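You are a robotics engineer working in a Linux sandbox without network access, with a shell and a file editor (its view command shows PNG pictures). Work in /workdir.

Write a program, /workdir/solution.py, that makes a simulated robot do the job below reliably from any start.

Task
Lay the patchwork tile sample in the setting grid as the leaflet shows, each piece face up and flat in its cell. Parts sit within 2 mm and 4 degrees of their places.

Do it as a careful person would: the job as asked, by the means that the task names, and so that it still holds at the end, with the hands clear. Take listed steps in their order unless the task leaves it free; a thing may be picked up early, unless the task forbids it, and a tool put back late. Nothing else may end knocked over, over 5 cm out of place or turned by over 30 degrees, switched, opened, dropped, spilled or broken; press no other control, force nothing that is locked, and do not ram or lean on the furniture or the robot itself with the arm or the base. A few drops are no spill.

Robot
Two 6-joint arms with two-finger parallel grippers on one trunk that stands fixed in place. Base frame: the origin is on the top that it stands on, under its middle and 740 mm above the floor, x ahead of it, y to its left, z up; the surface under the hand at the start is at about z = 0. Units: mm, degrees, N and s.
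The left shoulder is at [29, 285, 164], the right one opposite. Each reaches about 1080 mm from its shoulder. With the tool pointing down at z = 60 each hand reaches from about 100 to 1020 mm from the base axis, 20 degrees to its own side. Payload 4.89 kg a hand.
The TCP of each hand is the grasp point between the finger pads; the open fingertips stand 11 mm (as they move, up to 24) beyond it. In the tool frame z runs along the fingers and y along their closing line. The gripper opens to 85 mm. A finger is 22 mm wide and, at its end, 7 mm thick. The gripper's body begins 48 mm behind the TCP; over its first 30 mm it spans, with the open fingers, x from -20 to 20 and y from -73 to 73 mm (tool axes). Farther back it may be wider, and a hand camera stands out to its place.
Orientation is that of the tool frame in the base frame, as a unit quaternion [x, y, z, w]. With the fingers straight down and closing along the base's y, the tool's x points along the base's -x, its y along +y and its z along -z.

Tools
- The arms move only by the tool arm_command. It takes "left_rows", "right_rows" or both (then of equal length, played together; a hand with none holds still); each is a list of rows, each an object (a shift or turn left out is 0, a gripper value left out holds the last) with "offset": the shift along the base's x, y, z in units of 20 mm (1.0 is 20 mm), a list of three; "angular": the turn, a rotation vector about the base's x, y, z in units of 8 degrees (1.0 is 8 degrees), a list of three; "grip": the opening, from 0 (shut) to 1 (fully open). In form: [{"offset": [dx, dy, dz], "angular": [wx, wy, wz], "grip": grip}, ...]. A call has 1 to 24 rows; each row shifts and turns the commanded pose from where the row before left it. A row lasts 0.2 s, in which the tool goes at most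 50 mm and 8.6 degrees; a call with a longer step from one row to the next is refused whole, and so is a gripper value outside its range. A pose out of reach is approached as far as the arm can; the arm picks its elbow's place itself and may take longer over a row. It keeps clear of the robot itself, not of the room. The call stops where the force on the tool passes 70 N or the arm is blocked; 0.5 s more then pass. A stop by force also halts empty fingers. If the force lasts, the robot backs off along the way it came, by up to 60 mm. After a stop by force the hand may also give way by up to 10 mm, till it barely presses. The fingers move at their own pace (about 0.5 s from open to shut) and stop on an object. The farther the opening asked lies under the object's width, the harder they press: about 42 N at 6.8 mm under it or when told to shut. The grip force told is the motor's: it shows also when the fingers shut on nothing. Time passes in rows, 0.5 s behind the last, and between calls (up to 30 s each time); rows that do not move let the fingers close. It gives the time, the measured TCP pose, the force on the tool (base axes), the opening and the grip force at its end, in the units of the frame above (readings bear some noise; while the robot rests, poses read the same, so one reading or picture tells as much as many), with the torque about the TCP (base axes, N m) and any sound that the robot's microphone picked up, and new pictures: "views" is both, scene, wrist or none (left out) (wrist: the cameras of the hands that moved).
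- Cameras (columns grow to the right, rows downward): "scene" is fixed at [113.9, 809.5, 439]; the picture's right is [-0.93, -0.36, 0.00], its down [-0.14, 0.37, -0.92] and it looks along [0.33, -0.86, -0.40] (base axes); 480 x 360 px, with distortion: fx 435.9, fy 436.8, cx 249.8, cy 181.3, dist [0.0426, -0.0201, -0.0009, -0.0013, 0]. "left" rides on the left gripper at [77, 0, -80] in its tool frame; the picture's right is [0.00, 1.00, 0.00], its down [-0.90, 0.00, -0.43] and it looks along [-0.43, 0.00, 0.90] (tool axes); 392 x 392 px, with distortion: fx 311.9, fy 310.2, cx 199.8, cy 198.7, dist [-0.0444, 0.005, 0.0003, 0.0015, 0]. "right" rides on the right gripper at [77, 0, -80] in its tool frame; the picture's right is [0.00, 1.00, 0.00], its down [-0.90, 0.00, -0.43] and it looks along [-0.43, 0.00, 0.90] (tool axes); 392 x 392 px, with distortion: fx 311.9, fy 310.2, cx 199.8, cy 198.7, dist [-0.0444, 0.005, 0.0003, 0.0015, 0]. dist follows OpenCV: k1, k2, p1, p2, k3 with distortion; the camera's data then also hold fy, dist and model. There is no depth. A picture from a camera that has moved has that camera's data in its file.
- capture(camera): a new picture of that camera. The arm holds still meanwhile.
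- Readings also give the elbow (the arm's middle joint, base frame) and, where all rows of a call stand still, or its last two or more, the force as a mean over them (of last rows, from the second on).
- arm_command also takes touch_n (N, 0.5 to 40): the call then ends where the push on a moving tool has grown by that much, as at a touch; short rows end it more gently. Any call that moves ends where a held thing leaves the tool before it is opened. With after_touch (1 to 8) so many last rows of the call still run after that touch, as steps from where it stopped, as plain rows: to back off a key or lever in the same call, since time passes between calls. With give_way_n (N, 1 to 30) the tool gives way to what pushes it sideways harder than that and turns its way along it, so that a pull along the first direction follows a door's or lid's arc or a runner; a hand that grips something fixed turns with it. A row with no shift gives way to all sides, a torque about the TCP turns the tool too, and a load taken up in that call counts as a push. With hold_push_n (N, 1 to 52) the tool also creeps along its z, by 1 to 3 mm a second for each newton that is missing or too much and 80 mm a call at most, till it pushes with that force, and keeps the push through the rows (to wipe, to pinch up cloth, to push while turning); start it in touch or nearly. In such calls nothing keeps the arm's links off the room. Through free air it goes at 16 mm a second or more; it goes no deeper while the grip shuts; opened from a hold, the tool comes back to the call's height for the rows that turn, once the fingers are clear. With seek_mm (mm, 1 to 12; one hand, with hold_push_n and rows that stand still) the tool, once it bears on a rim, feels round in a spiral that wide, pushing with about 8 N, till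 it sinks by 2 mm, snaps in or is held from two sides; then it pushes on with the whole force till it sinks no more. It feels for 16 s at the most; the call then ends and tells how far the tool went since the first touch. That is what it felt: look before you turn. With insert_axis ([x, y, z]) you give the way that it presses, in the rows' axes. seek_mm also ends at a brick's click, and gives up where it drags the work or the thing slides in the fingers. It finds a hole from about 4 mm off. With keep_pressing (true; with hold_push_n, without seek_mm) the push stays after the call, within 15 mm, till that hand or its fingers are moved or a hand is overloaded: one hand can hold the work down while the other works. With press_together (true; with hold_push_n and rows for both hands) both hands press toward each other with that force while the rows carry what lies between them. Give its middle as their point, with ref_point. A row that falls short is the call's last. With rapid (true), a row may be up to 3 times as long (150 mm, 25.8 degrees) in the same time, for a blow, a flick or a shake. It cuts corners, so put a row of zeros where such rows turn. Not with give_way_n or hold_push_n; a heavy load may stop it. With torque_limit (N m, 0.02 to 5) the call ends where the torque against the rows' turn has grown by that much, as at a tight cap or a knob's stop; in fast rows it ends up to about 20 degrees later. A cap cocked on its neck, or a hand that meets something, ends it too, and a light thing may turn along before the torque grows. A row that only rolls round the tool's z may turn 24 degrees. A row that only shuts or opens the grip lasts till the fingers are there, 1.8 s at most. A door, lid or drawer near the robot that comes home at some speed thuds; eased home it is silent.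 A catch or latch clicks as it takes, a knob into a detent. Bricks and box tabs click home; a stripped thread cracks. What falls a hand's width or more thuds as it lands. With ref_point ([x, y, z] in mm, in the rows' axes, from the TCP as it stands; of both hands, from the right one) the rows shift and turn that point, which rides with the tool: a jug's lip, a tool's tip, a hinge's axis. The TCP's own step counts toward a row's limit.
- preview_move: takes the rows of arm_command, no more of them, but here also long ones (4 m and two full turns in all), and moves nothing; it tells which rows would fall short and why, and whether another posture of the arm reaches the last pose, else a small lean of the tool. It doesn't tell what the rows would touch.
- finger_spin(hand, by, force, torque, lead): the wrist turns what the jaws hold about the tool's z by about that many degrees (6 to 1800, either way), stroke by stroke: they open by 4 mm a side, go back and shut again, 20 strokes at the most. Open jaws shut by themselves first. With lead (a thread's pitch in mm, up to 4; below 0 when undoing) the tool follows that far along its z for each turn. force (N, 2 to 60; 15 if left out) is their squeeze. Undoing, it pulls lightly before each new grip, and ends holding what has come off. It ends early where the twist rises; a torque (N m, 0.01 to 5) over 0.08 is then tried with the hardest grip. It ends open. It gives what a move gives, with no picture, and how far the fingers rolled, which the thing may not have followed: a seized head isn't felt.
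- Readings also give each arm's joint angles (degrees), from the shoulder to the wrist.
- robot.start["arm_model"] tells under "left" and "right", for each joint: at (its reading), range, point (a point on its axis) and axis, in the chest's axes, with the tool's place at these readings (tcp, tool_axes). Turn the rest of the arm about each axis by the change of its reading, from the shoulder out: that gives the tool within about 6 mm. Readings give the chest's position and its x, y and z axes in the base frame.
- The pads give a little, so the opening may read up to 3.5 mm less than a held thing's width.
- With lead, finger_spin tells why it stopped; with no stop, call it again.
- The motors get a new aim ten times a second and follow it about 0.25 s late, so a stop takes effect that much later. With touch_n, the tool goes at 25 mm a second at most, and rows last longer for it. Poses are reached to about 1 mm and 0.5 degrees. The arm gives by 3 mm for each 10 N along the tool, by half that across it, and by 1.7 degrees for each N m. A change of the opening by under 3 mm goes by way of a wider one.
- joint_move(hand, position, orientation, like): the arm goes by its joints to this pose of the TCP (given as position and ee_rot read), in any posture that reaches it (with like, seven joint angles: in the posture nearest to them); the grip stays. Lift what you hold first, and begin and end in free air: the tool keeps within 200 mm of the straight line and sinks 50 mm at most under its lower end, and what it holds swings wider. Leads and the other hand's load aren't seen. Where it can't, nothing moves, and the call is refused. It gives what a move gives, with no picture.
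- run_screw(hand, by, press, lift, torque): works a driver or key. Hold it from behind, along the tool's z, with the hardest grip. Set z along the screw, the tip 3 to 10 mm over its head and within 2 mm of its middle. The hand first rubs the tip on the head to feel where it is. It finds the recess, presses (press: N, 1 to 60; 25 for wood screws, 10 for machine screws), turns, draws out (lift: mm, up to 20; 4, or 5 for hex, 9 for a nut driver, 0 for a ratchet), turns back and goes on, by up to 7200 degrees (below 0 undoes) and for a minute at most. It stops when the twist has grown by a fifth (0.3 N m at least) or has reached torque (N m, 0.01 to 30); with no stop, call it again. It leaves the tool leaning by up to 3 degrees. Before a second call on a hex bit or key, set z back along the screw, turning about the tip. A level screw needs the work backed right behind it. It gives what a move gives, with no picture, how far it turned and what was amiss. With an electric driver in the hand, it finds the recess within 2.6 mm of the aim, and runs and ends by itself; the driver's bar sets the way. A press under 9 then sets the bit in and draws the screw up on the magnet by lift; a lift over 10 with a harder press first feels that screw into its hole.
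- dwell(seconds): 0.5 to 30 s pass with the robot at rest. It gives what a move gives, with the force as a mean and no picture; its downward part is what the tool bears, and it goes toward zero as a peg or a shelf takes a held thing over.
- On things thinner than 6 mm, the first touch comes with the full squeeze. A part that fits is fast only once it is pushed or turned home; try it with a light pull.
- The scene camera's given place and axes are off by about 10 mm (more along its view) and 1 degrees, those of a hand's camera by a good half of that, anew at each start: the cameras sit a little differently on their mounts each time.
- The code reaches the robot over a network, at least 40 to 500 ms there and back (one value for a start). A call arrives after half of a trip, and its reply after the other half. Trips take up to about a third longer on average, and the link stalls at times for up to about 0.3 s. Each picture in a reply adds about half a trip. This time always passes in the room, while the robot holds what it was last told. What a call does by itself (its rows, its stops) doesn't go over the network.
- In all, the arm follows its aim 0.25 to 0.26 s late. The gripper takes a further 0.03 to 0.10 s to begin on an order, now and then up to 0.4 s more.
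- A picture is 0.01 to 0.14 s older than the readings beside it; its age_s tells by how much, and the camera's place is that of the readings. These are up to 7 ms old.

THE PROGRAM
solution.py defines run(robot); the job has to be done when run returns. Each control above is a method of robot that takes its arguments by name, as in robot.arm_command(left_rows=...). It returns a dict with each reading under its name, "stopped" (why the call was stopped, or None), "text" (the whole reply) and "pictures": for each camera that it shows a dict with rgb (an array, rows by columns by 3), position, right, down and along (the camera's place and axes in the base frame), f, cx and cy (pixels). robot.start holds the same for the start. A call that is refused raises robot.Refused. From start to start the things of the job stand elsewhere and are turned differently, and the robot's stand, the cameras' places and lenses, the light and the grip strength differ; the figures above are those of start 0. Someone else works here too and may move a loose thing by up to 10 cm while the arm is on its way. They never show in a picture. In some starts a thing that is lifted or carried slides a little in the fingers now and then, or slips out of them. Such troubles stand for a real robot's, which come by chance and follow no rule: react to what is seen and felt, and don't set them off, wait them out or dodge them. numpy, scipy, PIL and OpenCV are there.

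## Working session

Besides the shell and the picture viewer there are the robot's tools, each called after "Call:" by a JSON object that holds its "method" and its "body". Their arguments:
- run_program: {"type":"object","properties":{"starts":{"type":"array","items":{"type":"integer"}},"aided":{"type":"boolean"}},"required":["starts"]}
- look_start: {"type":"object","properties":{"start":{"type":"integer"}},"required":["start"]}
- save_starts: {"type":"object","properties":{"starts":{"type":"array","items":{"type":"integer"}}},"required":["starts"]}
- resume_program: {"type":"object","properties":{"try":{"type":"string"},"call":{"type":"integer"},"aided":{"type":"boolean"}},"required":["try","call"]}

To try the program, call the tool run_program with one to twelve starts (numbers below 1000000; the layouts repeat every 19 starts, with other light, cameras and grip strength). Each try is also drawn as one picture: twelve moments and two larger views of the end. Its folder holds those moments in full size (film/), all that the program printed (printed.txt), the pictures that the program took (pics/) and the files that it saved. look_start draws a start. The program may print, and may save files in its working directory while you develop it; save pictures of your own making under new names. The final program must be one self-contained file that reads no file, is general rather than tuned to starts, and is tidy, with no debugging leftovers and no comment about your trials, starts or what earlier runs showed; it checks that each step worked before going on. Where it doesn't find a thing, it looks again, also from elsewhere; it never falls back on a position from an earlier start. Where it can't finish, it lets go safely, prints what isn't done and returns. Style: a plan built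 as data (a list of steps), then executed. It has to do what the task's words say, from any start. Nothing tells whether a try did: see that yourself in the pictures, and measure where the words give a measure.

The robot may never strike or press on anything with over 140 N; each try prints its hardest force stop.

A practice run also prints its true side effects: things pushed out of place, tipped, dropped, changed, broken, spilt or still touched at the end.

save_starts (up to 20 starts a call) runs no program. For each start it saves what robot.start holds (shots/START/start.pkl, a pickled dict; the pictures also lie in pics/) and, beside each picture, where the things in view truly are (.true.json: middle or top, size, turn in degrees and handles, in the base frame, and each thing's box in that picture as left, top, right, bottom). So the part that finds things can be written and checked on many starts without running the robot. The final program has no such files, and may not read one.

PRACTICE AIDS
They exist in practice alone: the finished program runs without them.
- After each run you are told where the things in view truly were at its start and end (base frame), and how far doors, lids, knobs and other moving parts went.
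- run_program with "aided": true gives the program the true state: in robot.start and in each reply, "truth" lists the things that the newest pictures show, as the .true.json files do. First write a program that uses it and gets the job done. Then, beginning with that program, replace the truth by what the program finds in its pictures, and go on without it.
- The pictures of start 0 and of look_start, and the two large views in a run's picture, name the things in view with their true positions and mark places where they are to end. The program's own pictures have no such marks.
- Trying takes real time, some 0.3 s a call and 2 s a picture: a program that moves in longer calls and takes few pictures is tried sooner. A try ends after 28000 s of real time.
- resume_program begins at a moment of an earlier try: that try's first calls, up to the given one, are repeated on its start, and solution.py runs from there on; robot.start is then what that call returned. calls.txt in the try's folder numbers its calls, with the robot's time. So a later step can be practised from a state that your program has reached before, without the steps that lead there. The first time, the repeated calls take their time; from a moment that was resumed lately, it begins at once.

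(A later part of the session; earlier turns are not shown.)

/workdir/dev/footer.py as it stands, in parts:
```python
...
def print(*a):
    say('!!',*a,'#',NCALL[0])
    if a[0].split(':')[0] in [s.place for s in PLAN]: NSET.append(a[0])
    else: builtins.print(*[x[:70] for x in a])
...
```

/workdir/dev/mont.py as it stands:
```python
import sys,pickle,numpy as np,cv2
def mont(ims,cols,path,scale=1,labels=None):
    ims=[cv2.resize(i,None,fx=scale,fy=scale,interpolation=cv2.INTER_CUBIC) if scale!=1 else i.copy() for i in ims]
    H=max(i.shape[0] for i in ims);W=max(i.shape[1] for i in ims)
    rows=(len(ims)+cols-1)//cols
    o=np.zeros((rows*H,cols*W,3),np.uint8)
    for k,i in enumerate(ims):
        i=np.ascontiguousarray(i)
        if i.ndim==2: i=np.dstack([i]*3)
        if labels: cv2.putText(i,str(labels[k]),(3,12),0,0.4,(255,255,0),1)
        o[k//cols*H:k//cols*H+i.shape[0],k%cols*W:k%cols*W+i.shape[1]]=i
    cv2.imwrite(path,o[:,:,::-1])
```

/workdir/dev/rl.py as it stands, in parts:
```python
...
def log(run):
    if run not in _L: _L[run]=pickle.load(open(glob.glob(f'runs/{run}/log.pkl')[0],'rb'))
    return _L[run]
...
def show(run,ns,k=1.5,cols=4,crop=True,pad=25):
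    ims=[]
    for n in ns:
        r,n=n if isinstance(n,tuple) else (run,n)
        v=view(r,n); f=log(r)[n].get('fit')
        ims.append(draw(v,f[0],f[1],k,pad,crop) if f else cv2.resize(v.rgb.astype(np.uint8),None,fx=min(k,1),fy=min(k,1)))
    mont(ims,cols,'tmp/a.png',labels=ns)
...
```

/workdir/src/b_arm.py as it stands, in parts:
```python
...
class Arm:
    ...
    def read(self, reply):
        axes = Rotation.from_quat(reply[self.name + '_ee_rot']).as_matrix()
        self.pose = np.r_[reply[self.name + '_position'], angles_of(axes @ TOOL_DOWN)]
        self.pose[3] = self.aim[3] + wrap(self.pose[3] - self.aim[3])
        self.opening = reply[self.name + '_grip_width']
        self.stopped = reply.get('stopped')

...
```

View /workdir/runs/028_start3/film.png

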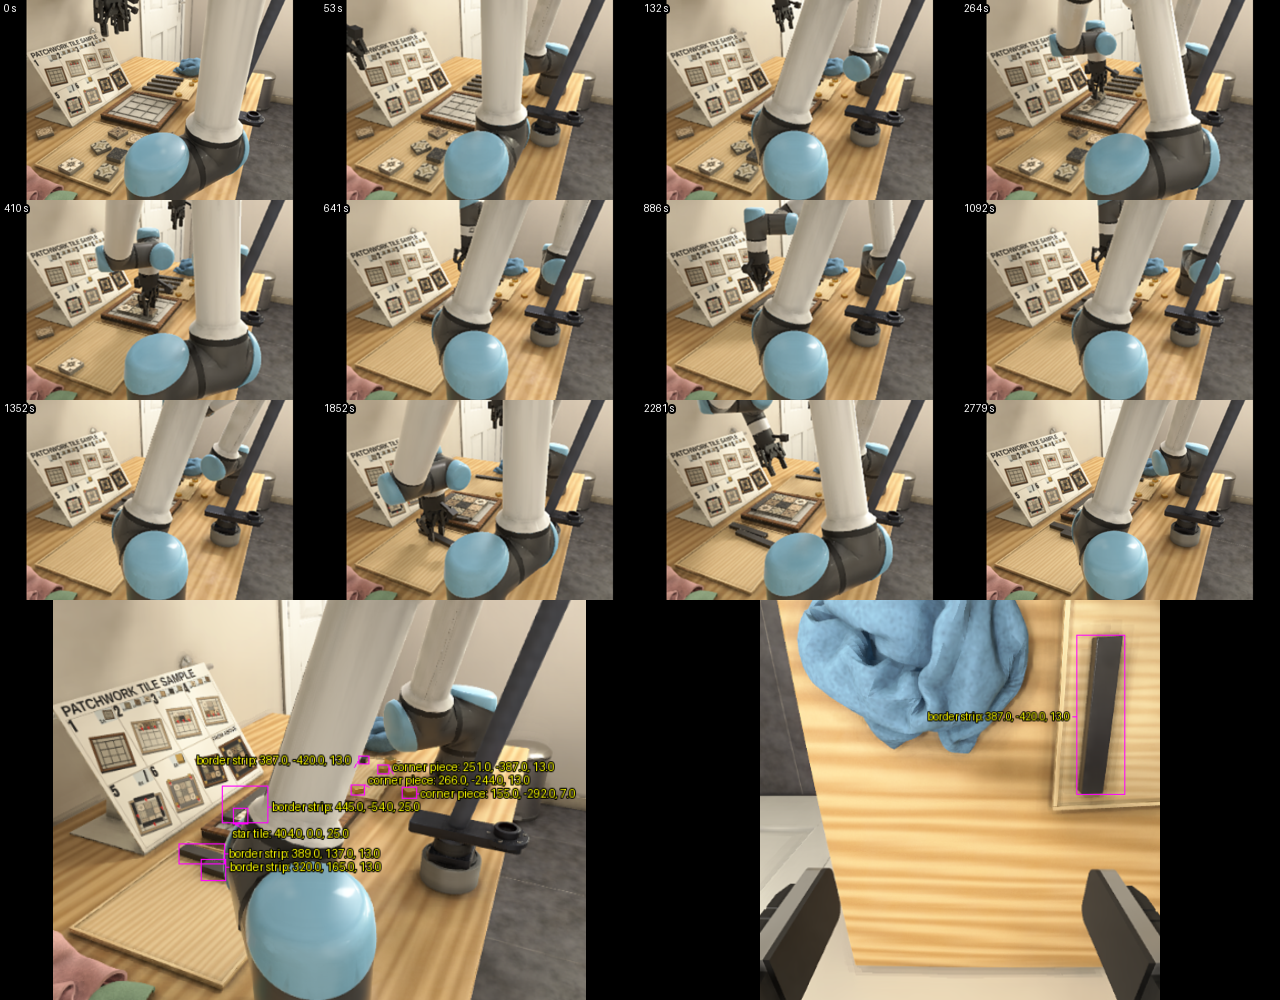

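```bash
cd /workdir && awk '/LAID far border/{f=1} f' runs/028_start3/trace.txt | sed -E 's/ +/ /g; s/\[ /[/g; s/ \]/]/g' | grep -v -E " top |\[\]$|grid pic|confirm" | cut -c1-140 | tail -n +86 | head -70; cat dev/rl.py
```

```text
 grip strip left [369.1 135.1 28.9 0.1 0. 0.] turn 0 shift 0 open 37 sq True room 38 cost 0.4 legs 1 # 1077
 touched [369.8 129. 31.9 -3.6 0. 0.] [369.6 127.8 42.7 -3.6 0. 0.3] stopped in row 3 (left hand): the force on the tool changed by as much 
!! left border: the fingers do not get down beside the strip piece # 1083
 study strip True [369.8 128.9 19.6 -3.6 -0.4 0.7] 1.52 pic 219 err [-0.2 -0. -0.4 0.4]
 grip strip left [370.9 128.8 35.9 -3.6 10. 0.] turn 0 shift 0 open 37 sq True room 31 cost 13.7 legs 1 # 1099
 touched [371.1 129.1 36.3 -3.6 10. 0.] [372.5 128.8 44.3 -3.6 9.9 -0.1] stopped in row 4 (left hand): the force on the tool changed by as m
!! left border: the fingers do not get down beside the strip piece # 1105
 study strip True [369.9 129. 19.6 -3.6 -0.2 0.] 1.59 pic 225 err [-0.1 0. -0.4 0.4]
 grip strip left [369.9 129. 34.5 -3.6 0. 0.] turn 0 shift 0 open 37 sq True room 31 cost 28.4 legs 1 # 1121
 touched [369.8 129.3 34.9 -3.6 0. 0.] [370.4 130.5 42.6 -3.6 0. 0.1] stopped in row 4 (left hand): the force on the tool changed by as much
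!! left border: the fingers do not get down beside the strip piece # 1127
 study strip True [369.9 129. 19.7 -3.6 -0.1 -0.3] 1.53 pic 231 err [-0. -0. -0.3 0.4]
 touch strip 0.5
 stir [370.3 128.9 44. -3.7 0. 0.] [389.5 126.9 43.8 -3.7 0.1 -0.]
 drag strip [20. -1.3 0. 0. 0. 0.]
 study strip True [385.3 127.1 19.7 -3.7 -0.1 -0.1] 1.53 pic 235 err [-0.7 0. -0.3 0.3]
 grip strip left [385.3 127.1 31.6 -3.7 0. 0.] turn 0 shift 0 open 37 sq True room 29 cost 0.4 legs 1 # 1163
 touched [385.1 127.1 31.9 -3.6 0. 0.] [385.5 127.4 42.6 -3.6 -0.1 0.2] stopped in row 3 (left hand): the force on the tool changed by as mu
!! left border: the fingers do not get down beside the strip piece # 1169
 study strip True [385.3 126.8 19.5 -3.7 -0.1 -0.4] 1.52 pic 241 err [-0.7 -0.2 -0.5 0.3]
 grip strip left [386.4 126.7 35.7 -3.7 10. 0.] turn 0 shift 0 open 37 sq True room 28 cost 13.6 legs 1 # 1185
 touched [386.4 126.9 36.3 -3.7 10. 0.] [387.4 126. 44.4 -3.8 10. -0.2] stopped in row 4 (left hand): the force on the tool changed by as mu
!! left border: the fingers do not get down beside the strip piece # 1191
 study strip True [385.3 127. 19.6 -3.7 -0.2 -1.] 1.57 pic 247 err [-0.7 -0.2 -0.4 0.3]
 grip strip left [385.3 127. 34.5 -3.7 0. 0.] turn 0 shift 0 open 37 sq True room 29 cost 28.6 legs 1 # 1207
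 touched [385. 127.1 34.9 -3.6 0. 0.] [385.6 127.8 42.8 -3.6 -0.2 0.1] stopped in row 4 (left hand): the force on the tool changed by as muc
!! left border: the fingers do not get down beside the strip piece # 1213
 study strip True [385.3 126.8 19.5 -3.7 -0.2 -0.1] 1.54 pic 253 err [-0.6 -0.2 -0.5 0.3]
 touch strip 0.7
 stir [384.8 126.3 44. -3.7 0.3 -0.1] [386.2 145.4 43.9 -3.7 0.2 -0.2]
 drag strip [1.3 20. 0. 0. 0. 0.]
 study strip True [388.5 140.5 19.7 -3.8 0.3 0.9] 1.54 pic 257 err [-0.5 -0.4 -0.3 0.2]
 grip strip left [388.5 140.5 31.6 -3.8 0. 0.] turn 0 shift 0 open 37 sq True room 42 cost 0.5 legs 1 # 1249
 touched [388.2 140.8 31.9 -4. 0. 0.] [386.8 140.4 42.6 -4.1 0. 0.2] stopped in row 4 (left hand): the force on the tool changed by as much 
!! left border: the fingers do not get down beside the strip piece # 1255
 study strip True [388.3 140.6 19.6 -4. -0.3 -0.7] 1.52 pic 263 err [-0.6 -0.5 -0.4 -0.]
 grip strip left [389.5 140.6 35.8 -4. 10. 0.] turn 0 shift 0 open 37 sq True room 42 cost 13.7 legs 1 # 1271
 touched [389.6 140.9 36.3 -4. 10. 0.] [390.5 141.7 44.5 -4.2 9.9 -0.1] stopped in row 4 (left hand): the force on the tool changed by as mu
!! left border: the fingers do not get down beside the strip piece # 1277
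!! left border: the strip piece may be elsewhere # 1282
 strangers pic 268 [(338, 173, 19, 172, 0, 0, 1.7), (388, 140, 19, 176, 0, 0, 1.7)]
 touch strip 0.6
 grip strip left [338.6 173.1 31.1 -7.3 0. 0.] turn -180 shift 0 open 37 sq True room 75 cost 0.2 legs 1 # 1296
 touched [338.8 172.9 31.9 -7.4 0. 0.] [339.3 173. 42.9 -7.2 0.1 0.1] stopped in row 3 (left hand): the force on the tool changed by as much
!! left border: the fingers do not get down beside the strip piece # 1302
 study strip True [338.6 172.8 19.3 172.8 0.4 0.2] 1.57 pic 274 err [-0.3 -0.3 -0.7 -0.2]
 grip strip left [339.8 172.6 35.6 -7.2 10. 0.] turn -180 shift 0 open 37 sq True room 74 cost 13.5 legs 1 # 1318
 touched [340. 172.9 36.3 -7.4 10. 0.] [340.6 170.8 44.2 -7.2 10.2 -0.2] stopped in row 4 (left hand): the force on the tool changed by as m
!! left border: the fingers do not get down beside the strip piece # 1324
 study strip True [338.8 172.7 19.3 172.7 0.4 2.8] 1.62 pic 280 err [-0.2 -0.7 -0.6 -0.3]
 grip strip left [338.8 172.7 34.2 -7.3 0. 0.] turn -180 shift 0 open 38 sq True room 74 cost 28.8 legs 1 # 1340
 touched [338.7 172.9 34.9 -7.3 0. 0.] [339.2 173.3 42.6 -7.1 0.2 -0.2] stopped in row 4 (left hand): the force on the tool changed by as mu
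!! left border: the fingers do not get down beside the strip piece # 1346
 study strip True [339. 172.9 19.7 172.7 0.1 3.3] 1.59 pic 286 err [-0. -0.5 -0.3 -0.3]
 touch strip 0.2
 stir [339.2 172.7 43.7 -7.5 -0. -0.1] [320. 175.3 43.8 -7.5 -0.1 -0.1]
 drag strip [-19.8 2.5 0. 0. 0. 0.]
 study strip True [320.4 175.3 19.7 172.6 -0.1 2.4] 1.59 pic 290 err [-0.6 -1. -0.3 -0.4]
 grip strip left [320.4 175.3 31.6 -7.4 0. 0.] turn -180 shift 0 open 38 sq True room 77 cost 0.7 legs 1 # 1382
 touched [320. 175.4 31.9 -7.4 0. 0.] [320.6 177. 42.6 -7.1 -0. -0.1] stopped in row 3 (left hand): the force on the tool changed by as much
!! left border: the fingers do not get down beside the strip piece # 1388
 study strip True [320. 175.1 19.5 172.7 0.4 1.4] 1.59 pic 296 err [-1. -1.1 -0.5 -0.3]
 grip strip left [321.2 174.9 35.8 -7.3 10. 0.] turn -180 shift 0 open 37 sq True room 76 cost 13.7 legs 1 # 1404
 touched [321.2 175.3 36.3 -7.4 10. 0.] [322.1 174.9 44. -7.4 9.9 0.1] stopped in row 4 (left hand): the force on the tool changed by as muc
!! left border: the fingers do not get down beside the strip piece # 1410
 study strip True [320.1 175.4 19.9 172.6 0.3 1.6] 1.64 pic 302 err [-0.9 -0.8 -0.1 -0.4]
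 grip strip left [320.1 175.4 34.8 -7.4 0. 0.] turn -180 shift 0 open 37 sq True room 77 cost 28.6 legs 1 # 1426
 touched [320. 175.4 34.9 -7.4 0. 0.] [320.7 174.1 42.7 -7.3 -0. -0.1] stopped in row 4 (left hand): the force on the tool changed by as muc
!! left border: the fingers do not get down beside the strip piece # 1432
 study strip True [320.1 175.3 19.5 172.8 0.1 1.9] 1.6 pic 308 err [-0.9 -0.9 -0.5 -0.2]
import sys,glob,pickle;sys.path.insert(0,'dev')
from mont import mont
for f in ('a_base','a2_find','b_arm','c_bench','d_job'): exec(open(f'src/{f}.py').read())
np.set_printoptions(precision=2,suppress=True,linewidth=200)
cv2.setNumThreads(1)
_L={}
def log(run):
    if run not in _L: _L[run]=pickle.load(open(glob.glob(f'runs/{run}/log.pkl')[0],'rb'))
    return _L[run]
def view(run,n):
    l=log(run)[n]; return View(l['pic'],l['mount'],l['opening'],l['wood'])
def draw(v,kind,p,k=2,pad=25,crop=True):
    lines=box_edges(SIZES[kind])[0][edge_weights(v,SIZES[kind],p[None])[0]>0]
    uv=v.project(placed(lines,p[None])[0])
    im=cv2.resize((v.rgb*(0.6+0.4*v.valid[...,None])).astype(np.uint8),None,fx=k,fy=k,interpolation=cv2.INTER_CUBIC)
    for q in uv.reshape(-1,2): cv2.circle(im,tuple(np.int32((q+.5)*k)),1,(255,0,0),-1)
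    if not crop: return im
    lo=np.maximum(0,np.int32((uv.min((0,1))-pad)*k));hi=np.int32((uv.max((0,1))+pad)*k)
    return im[lo[1]:hi[1],lo[0]:hi[0]]
def show(run,ns,k=1.5,cols=4,crop=True,pad=25):
    ims=[]
    for n in ns:
        r,n=n if isinstance(n,tuple) else (run,n)
        v=view(r,n); f=log(r)[n].get('fit')
        ims.append(draw(v,f[0],f[1],k,pad,crop) if f else cv2.resize(v.rgb.astype(np.uint8),None,fx=min(k,1),fy=min(k,1)))
    mont(ims,cols,'tmp/a.png',labels=ns)
if __name__=='__main__':
    show(sys.argv[1],list(map(int,sys.argv[3:])),float(sys.argv[2]))
```

```bash
cd /workdir && cat src/a2_find.py
```

```text
# ------------------------------------------------------------------ finding things

def level_image(view, z, yaw, step, image):
    """The picture laid onto the level z: its points (rows along yaw), their values and which are in view."""
    centre, distance = view.footprint(z)
    count = round(min(distance, 420) * 0.95 / step)
    points = lattice(*[step * np.arange(-count, count + 1)] * 2) @ turn_z(yaw).T + centre
    uv = view.project(points)
    return points, sample(image, uv), (sample(view.valid, uv) > 0.99).astype(np.uint8)


def peaks(score, points, least):
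    found = (score == cv2.dilate(score, np.ones((7, 7)))) & (score > least)
    return zip(score[found], points[found])


def tile_hints(view, z):
    """Places (score, kind, pose) where the view resembles a tile's pattern."""
    blur = 0.5 * FACE_STEP * view.picture['f'] / view.footprint(z)[1]
    for yaw in np.arange(0, 90, 7.5):
        points, grey, _ = level_image(view, z, yaw, FACE_STEP, view.smooth(blur)[..., 1])
        middles = (points[11:-12, 11:-12] + points[12:-11, 12:-11]) / 2
        for kind, face in FACES.items():
            match = cv2.matchTemplate(grey, face, cv2.TM_CCOEFF_NORMED)
            for score, point in peaks(match, middles, 0.58 if kind == 'star' else 0.45):
                if view.sees(point):
                    yield score, kind, np.r_[point, yaw, 0, 0]


def outline_hints(view, z, kinds):
    """Places (score, kind, pose) where the view shows the outline of a piece of these kinds."""
    step = 1.5
    colour = np.log(view.smooth(0.6 * step * view.picture['f'] / view.footprint(z)[1]) + 12)
    for yaw in np.arange(0, 90, 3.0 if 'strip' in kinds else 9.0):
        points, image, seen = level_image(view, z, yaw, step, colour)
        seen = cv2.erode(seen, np.ones((3, 3)))
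        edges = [np.linalg.norm(cv2.Sobel(image, cv2.CV_32F, k, 1 - k, scale=1 / 8), axis=2) for k in (0, 1)]
        edges = [np.sqrt(np.maximum(edges[k] - 0.5 * edges[1 - k], 0)) * seen for k in (0, 1)]
        for kind in kinds:
            length, width, _ = SIZES[kind]
            for turn in range(0, period_of(kind), 90) if kind == 'strip' or yaw % 9 == 0 else ():
                span, sides = np.array([width, length] if turn else [length, width]) / step, []
                for axis in (0, 1):
                    run = int(span[1 - axis] / 2) * 2 - 1
                    line = cv2.blur(edges[axis], (1, run) if axis else (run, 1))
                    sides += [np.roll(line, sign * round(span[axis] / 2), axis) for sign in (-1, 1)]
                for score, point in peaks((np.mean(sides, 0) + np.min(sides, 0)) / 2, points, 0.19):
                    yield score, kind, np.r_[point, yaw + turn, 0, 0]


def period_of(kind):
    return 180 if kind == 'strip' else 90


def gap_to_box(points, size, pose):
    """Level distance of points from a box's outline; below 0 inside it."""
    local = np.abs((points[..., :2] - pose[:2]) @ turn_z(pose[3])[:2, :2]) - np.array(size[:2]) / 2
    return np.linalg.norm(np.maximum(local, 0), axis=-1) + np.minimum(local.max(-1), 0)


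def certainty(view, kind, pose, held=False):
    """How clearly the view shows such a piece at the pose; above 1 it counts as seen."""
    size = SIZES[kind]
    inside = lattice(*[np.linspace(-1, 1, int(side / 4)) * (side / 2 - 4) for side in size[:2]])
    inside = placed(inside, pose[None])[0]
    if view.sees(inside).mean() < 0.6:
        return 0.0
    if kind in FACES:
        return face_match(view, kind, pose[None])[0] / 0.55
    strength, seen = view.edge_strength(placed(top_outline(size), pose[None])[0], 0.8)
    if np.mean(seen < 0.5) > (0.5 if held else 0.33):
        return 0.0
    strength = strength[seen >= 0.5]
    uv = view.project(inside[view.sees(inside)])
    rough = np.percentile(sum((sample(slope, uv) ** 2).sum(-1) for slope in view.slopes(0.8)), 60) ** 0.25
    sharp = min(np.percentile(strength, 30 if held else 0) / 0.38, strength.mean() * min(1 / 0.65, 0.75 / rough))
    colours = sample(view.smooth(1), uv)
    blueness = np.log((colours[:, 2] + 12) / (colours[:, 0] + 12)) - view.wood[0]
    if kind == 'corner':
        glare = np.median(colours[:, 0]) / min(1.05 * np.median(view.rgb[::8, ::8, 0]), 215)
        return min(sharp, max(1 - np.median(blueness) / 0.1, 1 + 5 * (glare - 1))) / 1.22
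    return min(sharp, 0.5 + np.percentile(blueness, 15 if held else 2) / (0.3 if kind == 'strip' else 0.2))


def measure(views, kind, start, play=2.0):
    """The pose of a piece near start: level, unless a tilt explains the views clearly better."""
    turn, tilts = (0.5 * play, [8, 10]) if kind == 'strip' else (1.5 * play, [12, 12])
    level, plain = fit_box(views, kind, start * [1, 1, 1, 1, 0, 0], [play, play, 3, turn, 0, 0])
    start = start if start[4:].any() else level
    tilted, score = fit_box(views, kind, start, [play, play, 3, turn, *tilts], rounds=14)
    return tilted if score > plain + 0.08 else level


def resting_box(kind, pose):
    """Size and pose of a piece's box, taking the side that is uppermost as its top."""
    length, width, height = SIZES[kind]
    angles = np.r_[pose[3:5], wrap(pose[5], 90)]
    size = (length, height, width) if round((pose[5] - angles[2]) / 90) % 2 else SIZES[kind]
    return size, np.r_[middle_of(SIZES[kind], pose) + size[2] / 2 * axes_of(angles)[:, 2], angles]


def middle_of(size, pose):
    return pose[:3] - size[2] / 2 * axes_of(pose[3:])[:, 2]


@cache
def box_sides(size):
    """Points spread over each side of a box, about its top's middle, with the sides' normals and areas."""
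    normals, half = np.vstack([np.eye(3), -np.eye(3)]), np.array(size) / 2
    spread = lattice(*[np.linspace(-1, 1, 4)] * 2).reshape(-1, 3)
    points = [np.roll(spread, 1 + side, axis=1) * (half - 2.5) + (normals[side] - UP) * half for side in range(6)]
    return np.array(points), normals, np.prod(size) / (np.abs(normals) @ size)


def evidence(views, kind, poses, blur):
    """How much speaks for a piece at each of the poses: edges, its pattern, and plain sides of its colour."""
    size, total = SIZES[kind], np.zeros(len(poses))
    points, normals, areas = box_sides(size)
    lines, spots = placed(box_edges(size)[0], poses), placed(points, poses)
    upward = np.maximum(axes_of(poses[:, 3:])[:, 2] @ normals.T, 0)[..., None]
    for view in views:
        strength, seen = view.edge_strength(lines, blur)
        weights = edge_weights(view, size, poses) * seen
        total += ((np.log(1 + 5 * strength) - 1) * weights).sum(1) / (weights.sum(1) + 1)
        facing = (sights(view, points.mean(1), poses) * normals).sum(-1)
        shares = np.maximum(facing - 0.1, 0) * areas
        shares /= shares.sum(1, keepdims=True) + 1
        uv = view.project(spots)
        colours, seen = np.log(sample(view.smooth(blur), uv) + 12), sample(view.valid, uv)
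        usual = (colours * seen[..., None]).sum(2, keepdims=True) / (seen.sum(2)[..., None, None] + 1e-3)
        blueness = colours[..., 2] - colours[..., 0] - view.wood[0]
        flaws = upward * np.clip(blueness - 0.02 if kind == 'corner' else 0.2 - blueness, 0, 0.25)
        flaws += np.abs(colours - usual).mean(-1)
        shown = facing[:, 2] > 0.15
        if kind in FACES and shown.any():
            flaws[:, 2] = 0
            total[shown] += 3 * shares[shown, 2] * (face_match(view, kind, poses[shown], max(1.0, 0.6 * blur)) - 0.2)
        total -= 3 * ((flaws * seen).mean(2) * shares).sum(1)
    return total / len(views)


def posture(views, kind, near, ceiling, vacant):
    """The pose of a piece in any attitude close to near, its lowest point under ceiling; None if there is none.

    Many guesses at its middle and its angles are improved side by side, and the worse ones dropped each round;
    vacant tells which places are open to its middle. All attitudes are tried once more round the best place.
    """
    def posed(guesses):
        return np.c_[guesses[:, :3] + THICKNESS / 2 * axes_of(guesses[:, 3:])[:, :, 2], guesses[:, 3:]]

    def half_height(angles):
        return np.abs(axes_of(angles)[:, 2]) @ SIZES[kind] / 2

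    def any_angles(yaw):
        yaws = random.normal(yaw, 4, count) if long else random.uniform(-180, 180, count)
        rolls = np.where(random.random(count) < 0.3, random.choice([0, 90, 180], count), random.uniform(-95, 95, count))
        return np.c_[yaws, random.normal(0, 4, count), rolls]

    def improve(guesses):
        for keep, reach in zip((512, 256, 128, 64, 48, 32, 16, 16, 8, 8, 8, 1), np.geomspace(4, 0.5, 12)):
            flat, blur = guesses.reshape(-1, 6), np.clip(round(reach), 0.8, 3)
            parts = np.array_split(posed(flat), len(flat) // 500)
            scores = np.concatenate([evidence(views, kind, part, blur) for part in parts])
            scores -= 0.06 * np.maximum(0, half_height(flat[:, 3:]) - flat[:, 2] - reach) + 5 * ~vacant(flat[:, :3])
            scores = scores.reshape(guesses.shape[:2])
            order = np.argsort(-scores.max(1))[:keep]
            best = guesses[order, scores[order].argmax(1)]
            steps = random.normal(0, 0.6 * reach, (keep, max(5, 1536 // keep), 6))
            steps[:, 0] = 0
            guesses = best[:, None] + steps * ([1, 1, 1, 0.7, 1, 4] if long else [1, 1, 1, 3, 3, 3])
        return scores.max(), best[0]

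    random, long, count = np.random.default_rng(0), kind == 'strip', 8192
    angles = any_angles(near[3])
    places = near[:2] + random.normal(0, [18 if long else 8, 8], (count, 2)) @ turn_z(near[3])[:2, :2].T
    guesses = np.c_[places, half_height(angles) + random.uniform(0, ceiling, count), angles]
    guesses[:400] = np.r_[middle_of(SIZES[kind], near), near[3:]] + random.normal(0, 1.5, (400, 6))
    score, best = improve(guesses[:, None])
    if score < 1.5:
        guesses = np.c_[random.normal(best[:3], 2, (count, 3)), any_angles(best[3])]
        score, best = max((score, best), improve(guesses[:, None]), key=lambda result: result[0])
    best[5] = wrap(best[5], 360 if kind in FACES else 180)
    return posed(best[None])[0] if score > {'strip': 0.0, 'corner': 0.2}.get(kind, 0.28) else None


def changed(before, after, points):
    """Which points of a lattice look different in two views from the same place, shadows aside."""
    first, second = (np.log(sample(view.smooth(1), view.project(points)) + 12) for view in (before, after))
    seen = before.sees(points) & after.sees(points)
    change = (second - first) * seen[..., None]
    broad = cv2.medianBlur(np.uint8(np.clip(128 + 200 * change, 0, 255)), 41)
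    change -= (broad - np.float32(128)) / 200
    grey = change.mean(-1)
    return seen & (np.abs(grey) + 2 * np.linalg.norm(change - grey[..., None], axis=-1) > 0.2)


def overlap(kind, pose, other_kind, other_pose):
    """Whether the middle of one piece is in the other."""
    gap = min(gap_to_box(pose, SIZES[other_kind], other_pose), gap_to_box(other_pose, SIZES[kind], pose))
    return gap < 4 and abs(pose[2] - other_pose[2]) < 11


def find_pieces(view, z, kinds, possible, least=1.0):
    """The pieces (kind, pose, certainty) in view that lie face up near the level z, at places that are possible."""
    hints = [hint for hint in tile_hints(view, z) if hint[1] in kinds] if set(kinds) & set(FACES) else []
    if set(kinds) - set(FACES):
        hints += outline_hints(view, z, [kind for kind in kinds if kind not in FACES])
    found, tried = [], []
    for _, kind, pose in sorted(hints, key=lambda hint: -hint[0])[:1500]:
        if (any(kind == k and np.hypot(*(pose - p)[:2]) < 9 for k, p in tried) or not possible(pose)
                or any(overlap(kind, pose, k, p) for k, p, sure in found if sure > 1)
                or certainty(view, kind, pose) < 0.45):
            continue
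        tried.append((kind, pose))
        pose = fit_box([view], kind, pose, [1.5, 1.5, 3, 1 if kind == 'strip' else 3, 0, 0], rounds=5)[0]
        if 0.7 < certainty(view, kind, pose) < 1.1:
            pose = measure([view], kind, pose)
        if certainty(view, kind, pose) > least and possible(pose):
            found.append((kind, pose, certainty(view, kind, pose)))
        if len(tried) > 60:
            break
    return found


def bare_wood(view, points):
    """Which points on the table the view shows well, which have the colour of wood and which are plain too."""
    rays = view.place - points
    shown = view.sees(points) & (np.linalg.norm(rays[..., :2], axis=-1) < rays[..., 2])
    contrast = sum((slope ** 2).sum(-1) for slope in view.slopes(1.0)) ** 0.25
    foreign = np.linalg.norm((view.tints(1.5) - view.wood) * [1, 2.5], axis=-1) / 0.33
    grain = np.percentile(contrast[(foreign < 1) & (view.valid > 0)].tolist() or [0], 75)
    marks = np.float32(np.dstack([foreign, contrast / max(0.75, 1.45 * grain)]))
    wooden = sample(cv2.dilate(marks, np.ones((3, 3))), view.project(points)) < 1
    return shown, wooden[..., 0], wooden.all(-1)


def leaflet_points(leaflets, along, up):
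    """Points on the leaflet's sheet for each place (x, y, yaw) of the middle of its lower edge."""
    local = np.stack([up * np.sin(LEAFLET_SLANT), along, up * np.cos(LEAFLET_SLANT)], -1)
    poses = np.zeros((len(leaflets), 6))
    poses[:, [0, 1, 3]] = leaflets
    return placed(local, poses)


def find_leaflet(views, grid):
    """Place (x, y, yaw) of the leaflet's lower edge, by its white margin against the wood, and a score."""
    half, rise = LEAFLET_WIDTH / 2, np.linspace(10, 110, 8)
    along = np.r_[np.linspace(-1, 1, 16) * (half - 15), np.full(8, -half), np.full(8, half)]
    up = np.r_[np.zeros(16), rise, rise]
    inward_along, inward_up = np.r_[np.zeros(16), np.ones(8), -np.ones(8)], np.r_[np.ones(16), np.zeros(16)]
    tints = [view.tints(1.5)[..., 0] for view in views]

    def score(leaflets, reach=3.0):
        total, count = 0, 0
        pair = [leaflet_points(leaflets, along + k * inward_along, up + 2 * k * inward_up) for k in (reach, -reach)]
        for view, tint in zip(views, tints):
            uv = view.project(np.array(pair))
            seen = sample(view.valid, uv).min(0)
            total, count = total + np.clip(np.subtract(*sample(tint, uv)), -0.3, 0.3) * seen, count + seen
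        return (total / (count + 0.3)).mean(1)

    trials = np.array([(x, y, yaw) for x in range(130, 280, 8) for y in range(-150, 151, 12)
                       for yaw in range(-18, 19, 3)]) + [grid[0], grid[1], 0]
    return search(score, trials[score(trials, 7.0).argmax()], np.array([4, 8, 1.5]), 8)
```

```bash
cd /workdir && export OMP_NUM_THREADS=1 OPENBLAS_NUM_THREADS=1 && python3 - <<'P'
exec(open('dev/rl.py').read())
L=log('028_start3')
for n in list(range(196,226))+[300]:
    l=L[n]; print(n,l['cam'],round(l['opening'],1),l['pose'].round(1),l['tag'][-1])
show('028_start3',[118,125,203,204,214,215,220,221],k=1,cols=4,crop=False)
P
```

```text
Traceback (most recent call last):
  File "<stdin>", line 1, in <module>
  File "<string>", line 28, in <module>
IndexError: list index out of range
```

View /workdir/tmp/a.png

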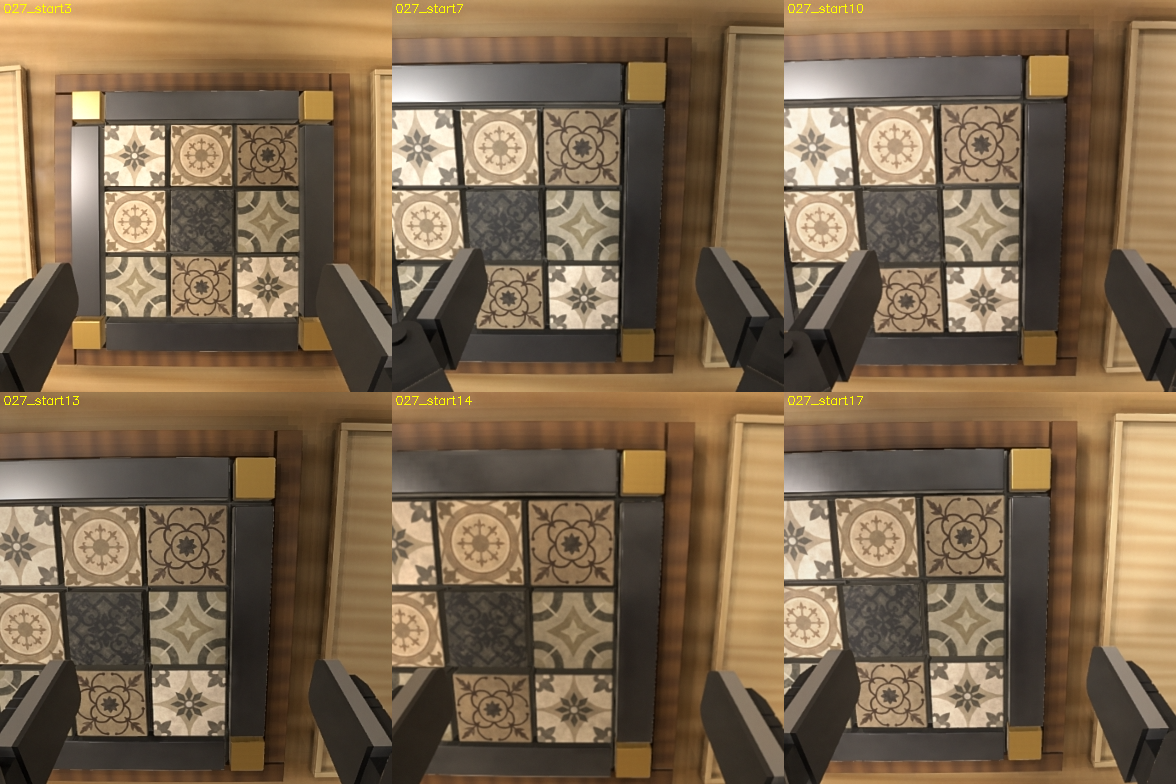

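```bash
cd /workdir && export OMP_NUM_THREADS=1 OPENBLAS_NUM_THREADS=1 && python3 - <<'P'
import sys; sys.path.insert(0,'dev')
from rl import *
L=log('028_start3')
for n in list(range(196,226))+[300]:
    l=L[n]; print(n,l['cam'],round(l['opening'],1),l['pose'].round(1),l['tag'][-1])
show('028_start3',[118,125,203,204,214,215,220,221],k=1,cols=4,crop=False)
P
```

```text
196 left 37.2 [322.5 134.  133.7 -14.8   0.5  -0.1] approach
197 left 37.2 [325.2 134.   68.4 -14.8   0.5  -0.1] approach
198 left 85.3 [362.8 -55.1 184.4  -0.1  25.5  -0. ] check_grid
199 left 85.3 [324.8  99.1 154.3 -92.2  25.7  -0.2] sightings
200 left 85.3 [ 339.   162.1  124.  -142.9    0.     0. ] study
201 left 85.3 [339.  162.1 124.1 -42.8   0.1   0.3] study
202 left 85.3 [338.7 162.3 124.8  57.1  -0.1  -0.2] study
203 left 38.2 [338.3 161.3 137.3 -12.5  -0.1  -0.1] approach
204 left 38.2 [337.6 163.   68.  -12.5  -0.1  -0.1] approach
205 left 84.6 [362.6 -56.2 183.7  -0.6  25.5  -0.4] check_grid
206 left 84.6 [339.5 126.5 155.2 -87.7  25.7   0.2] sightings
207 left 84.6 [ 352.1   50.7  144.6 -151.5    0.1    0.3] study
208 left 84.6 [352.4  49.4 145.7 -52.   -0.3   0.2] study
209 left 84.6 [352.1  49.  144.9  48.4  -0.1  -0. ] study
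210 left 85.4 [ 352.8   47.3  141.1 -151.5   -0.1   -0.1] study
211 left 85.4 [353.3  47.4 141.3 -52.   -0.   -0.4] study
212 left 85.4 [353.3  47.6 141.4  48.5  -0.2  -0.4] study
213 left 85.5 [363.9 -55.6 185.1  -0.3  25.3  -0.2] check_grid
214 left 36.5 [370.3 134.4 134.6   0.    0.2   0.2] approach
215 left 36.5 [370.  128.3  68.5  -3.6   0.    0.2] approach
216 left 85.2 [361.8 -53.8 181.9  -0.6  25.5  -0.7] check_grid
217 left 85.2 [ 370.1  128.9  124.4 -143.2    0.1   -0.1] study
218 left 85.2 [369.5 130.1 124.3 -43.4   0.1   0.1] study
219 left 85.2 [369.9 129.9 124.3  56.7  -0.3  -0. ] study
220 left 36.7 [388.6 129.  138.4  -3.4   9.8  -0.2] approach
221 left 36.7 [378.5 129.8  71.7  -3.6  10.   -0.1] approach
222 left 85.1 [363.6 -53.9 185.5  -0.4  25.5  -0.2] check_grid
223 left 85.1 [ 369.9  129.6  124.  -143.     0.3   -0. ] study
224 left 85.1 [370.6 129.7 125.5 -43.5   0.3   0.1] study
225 left 85.1 [369.8 129.8 124.6  56.7   0.1  -0.2] study
300 left 84.6 [ 319.   176.4  126.  -143.1    0.3    0.1] study
```

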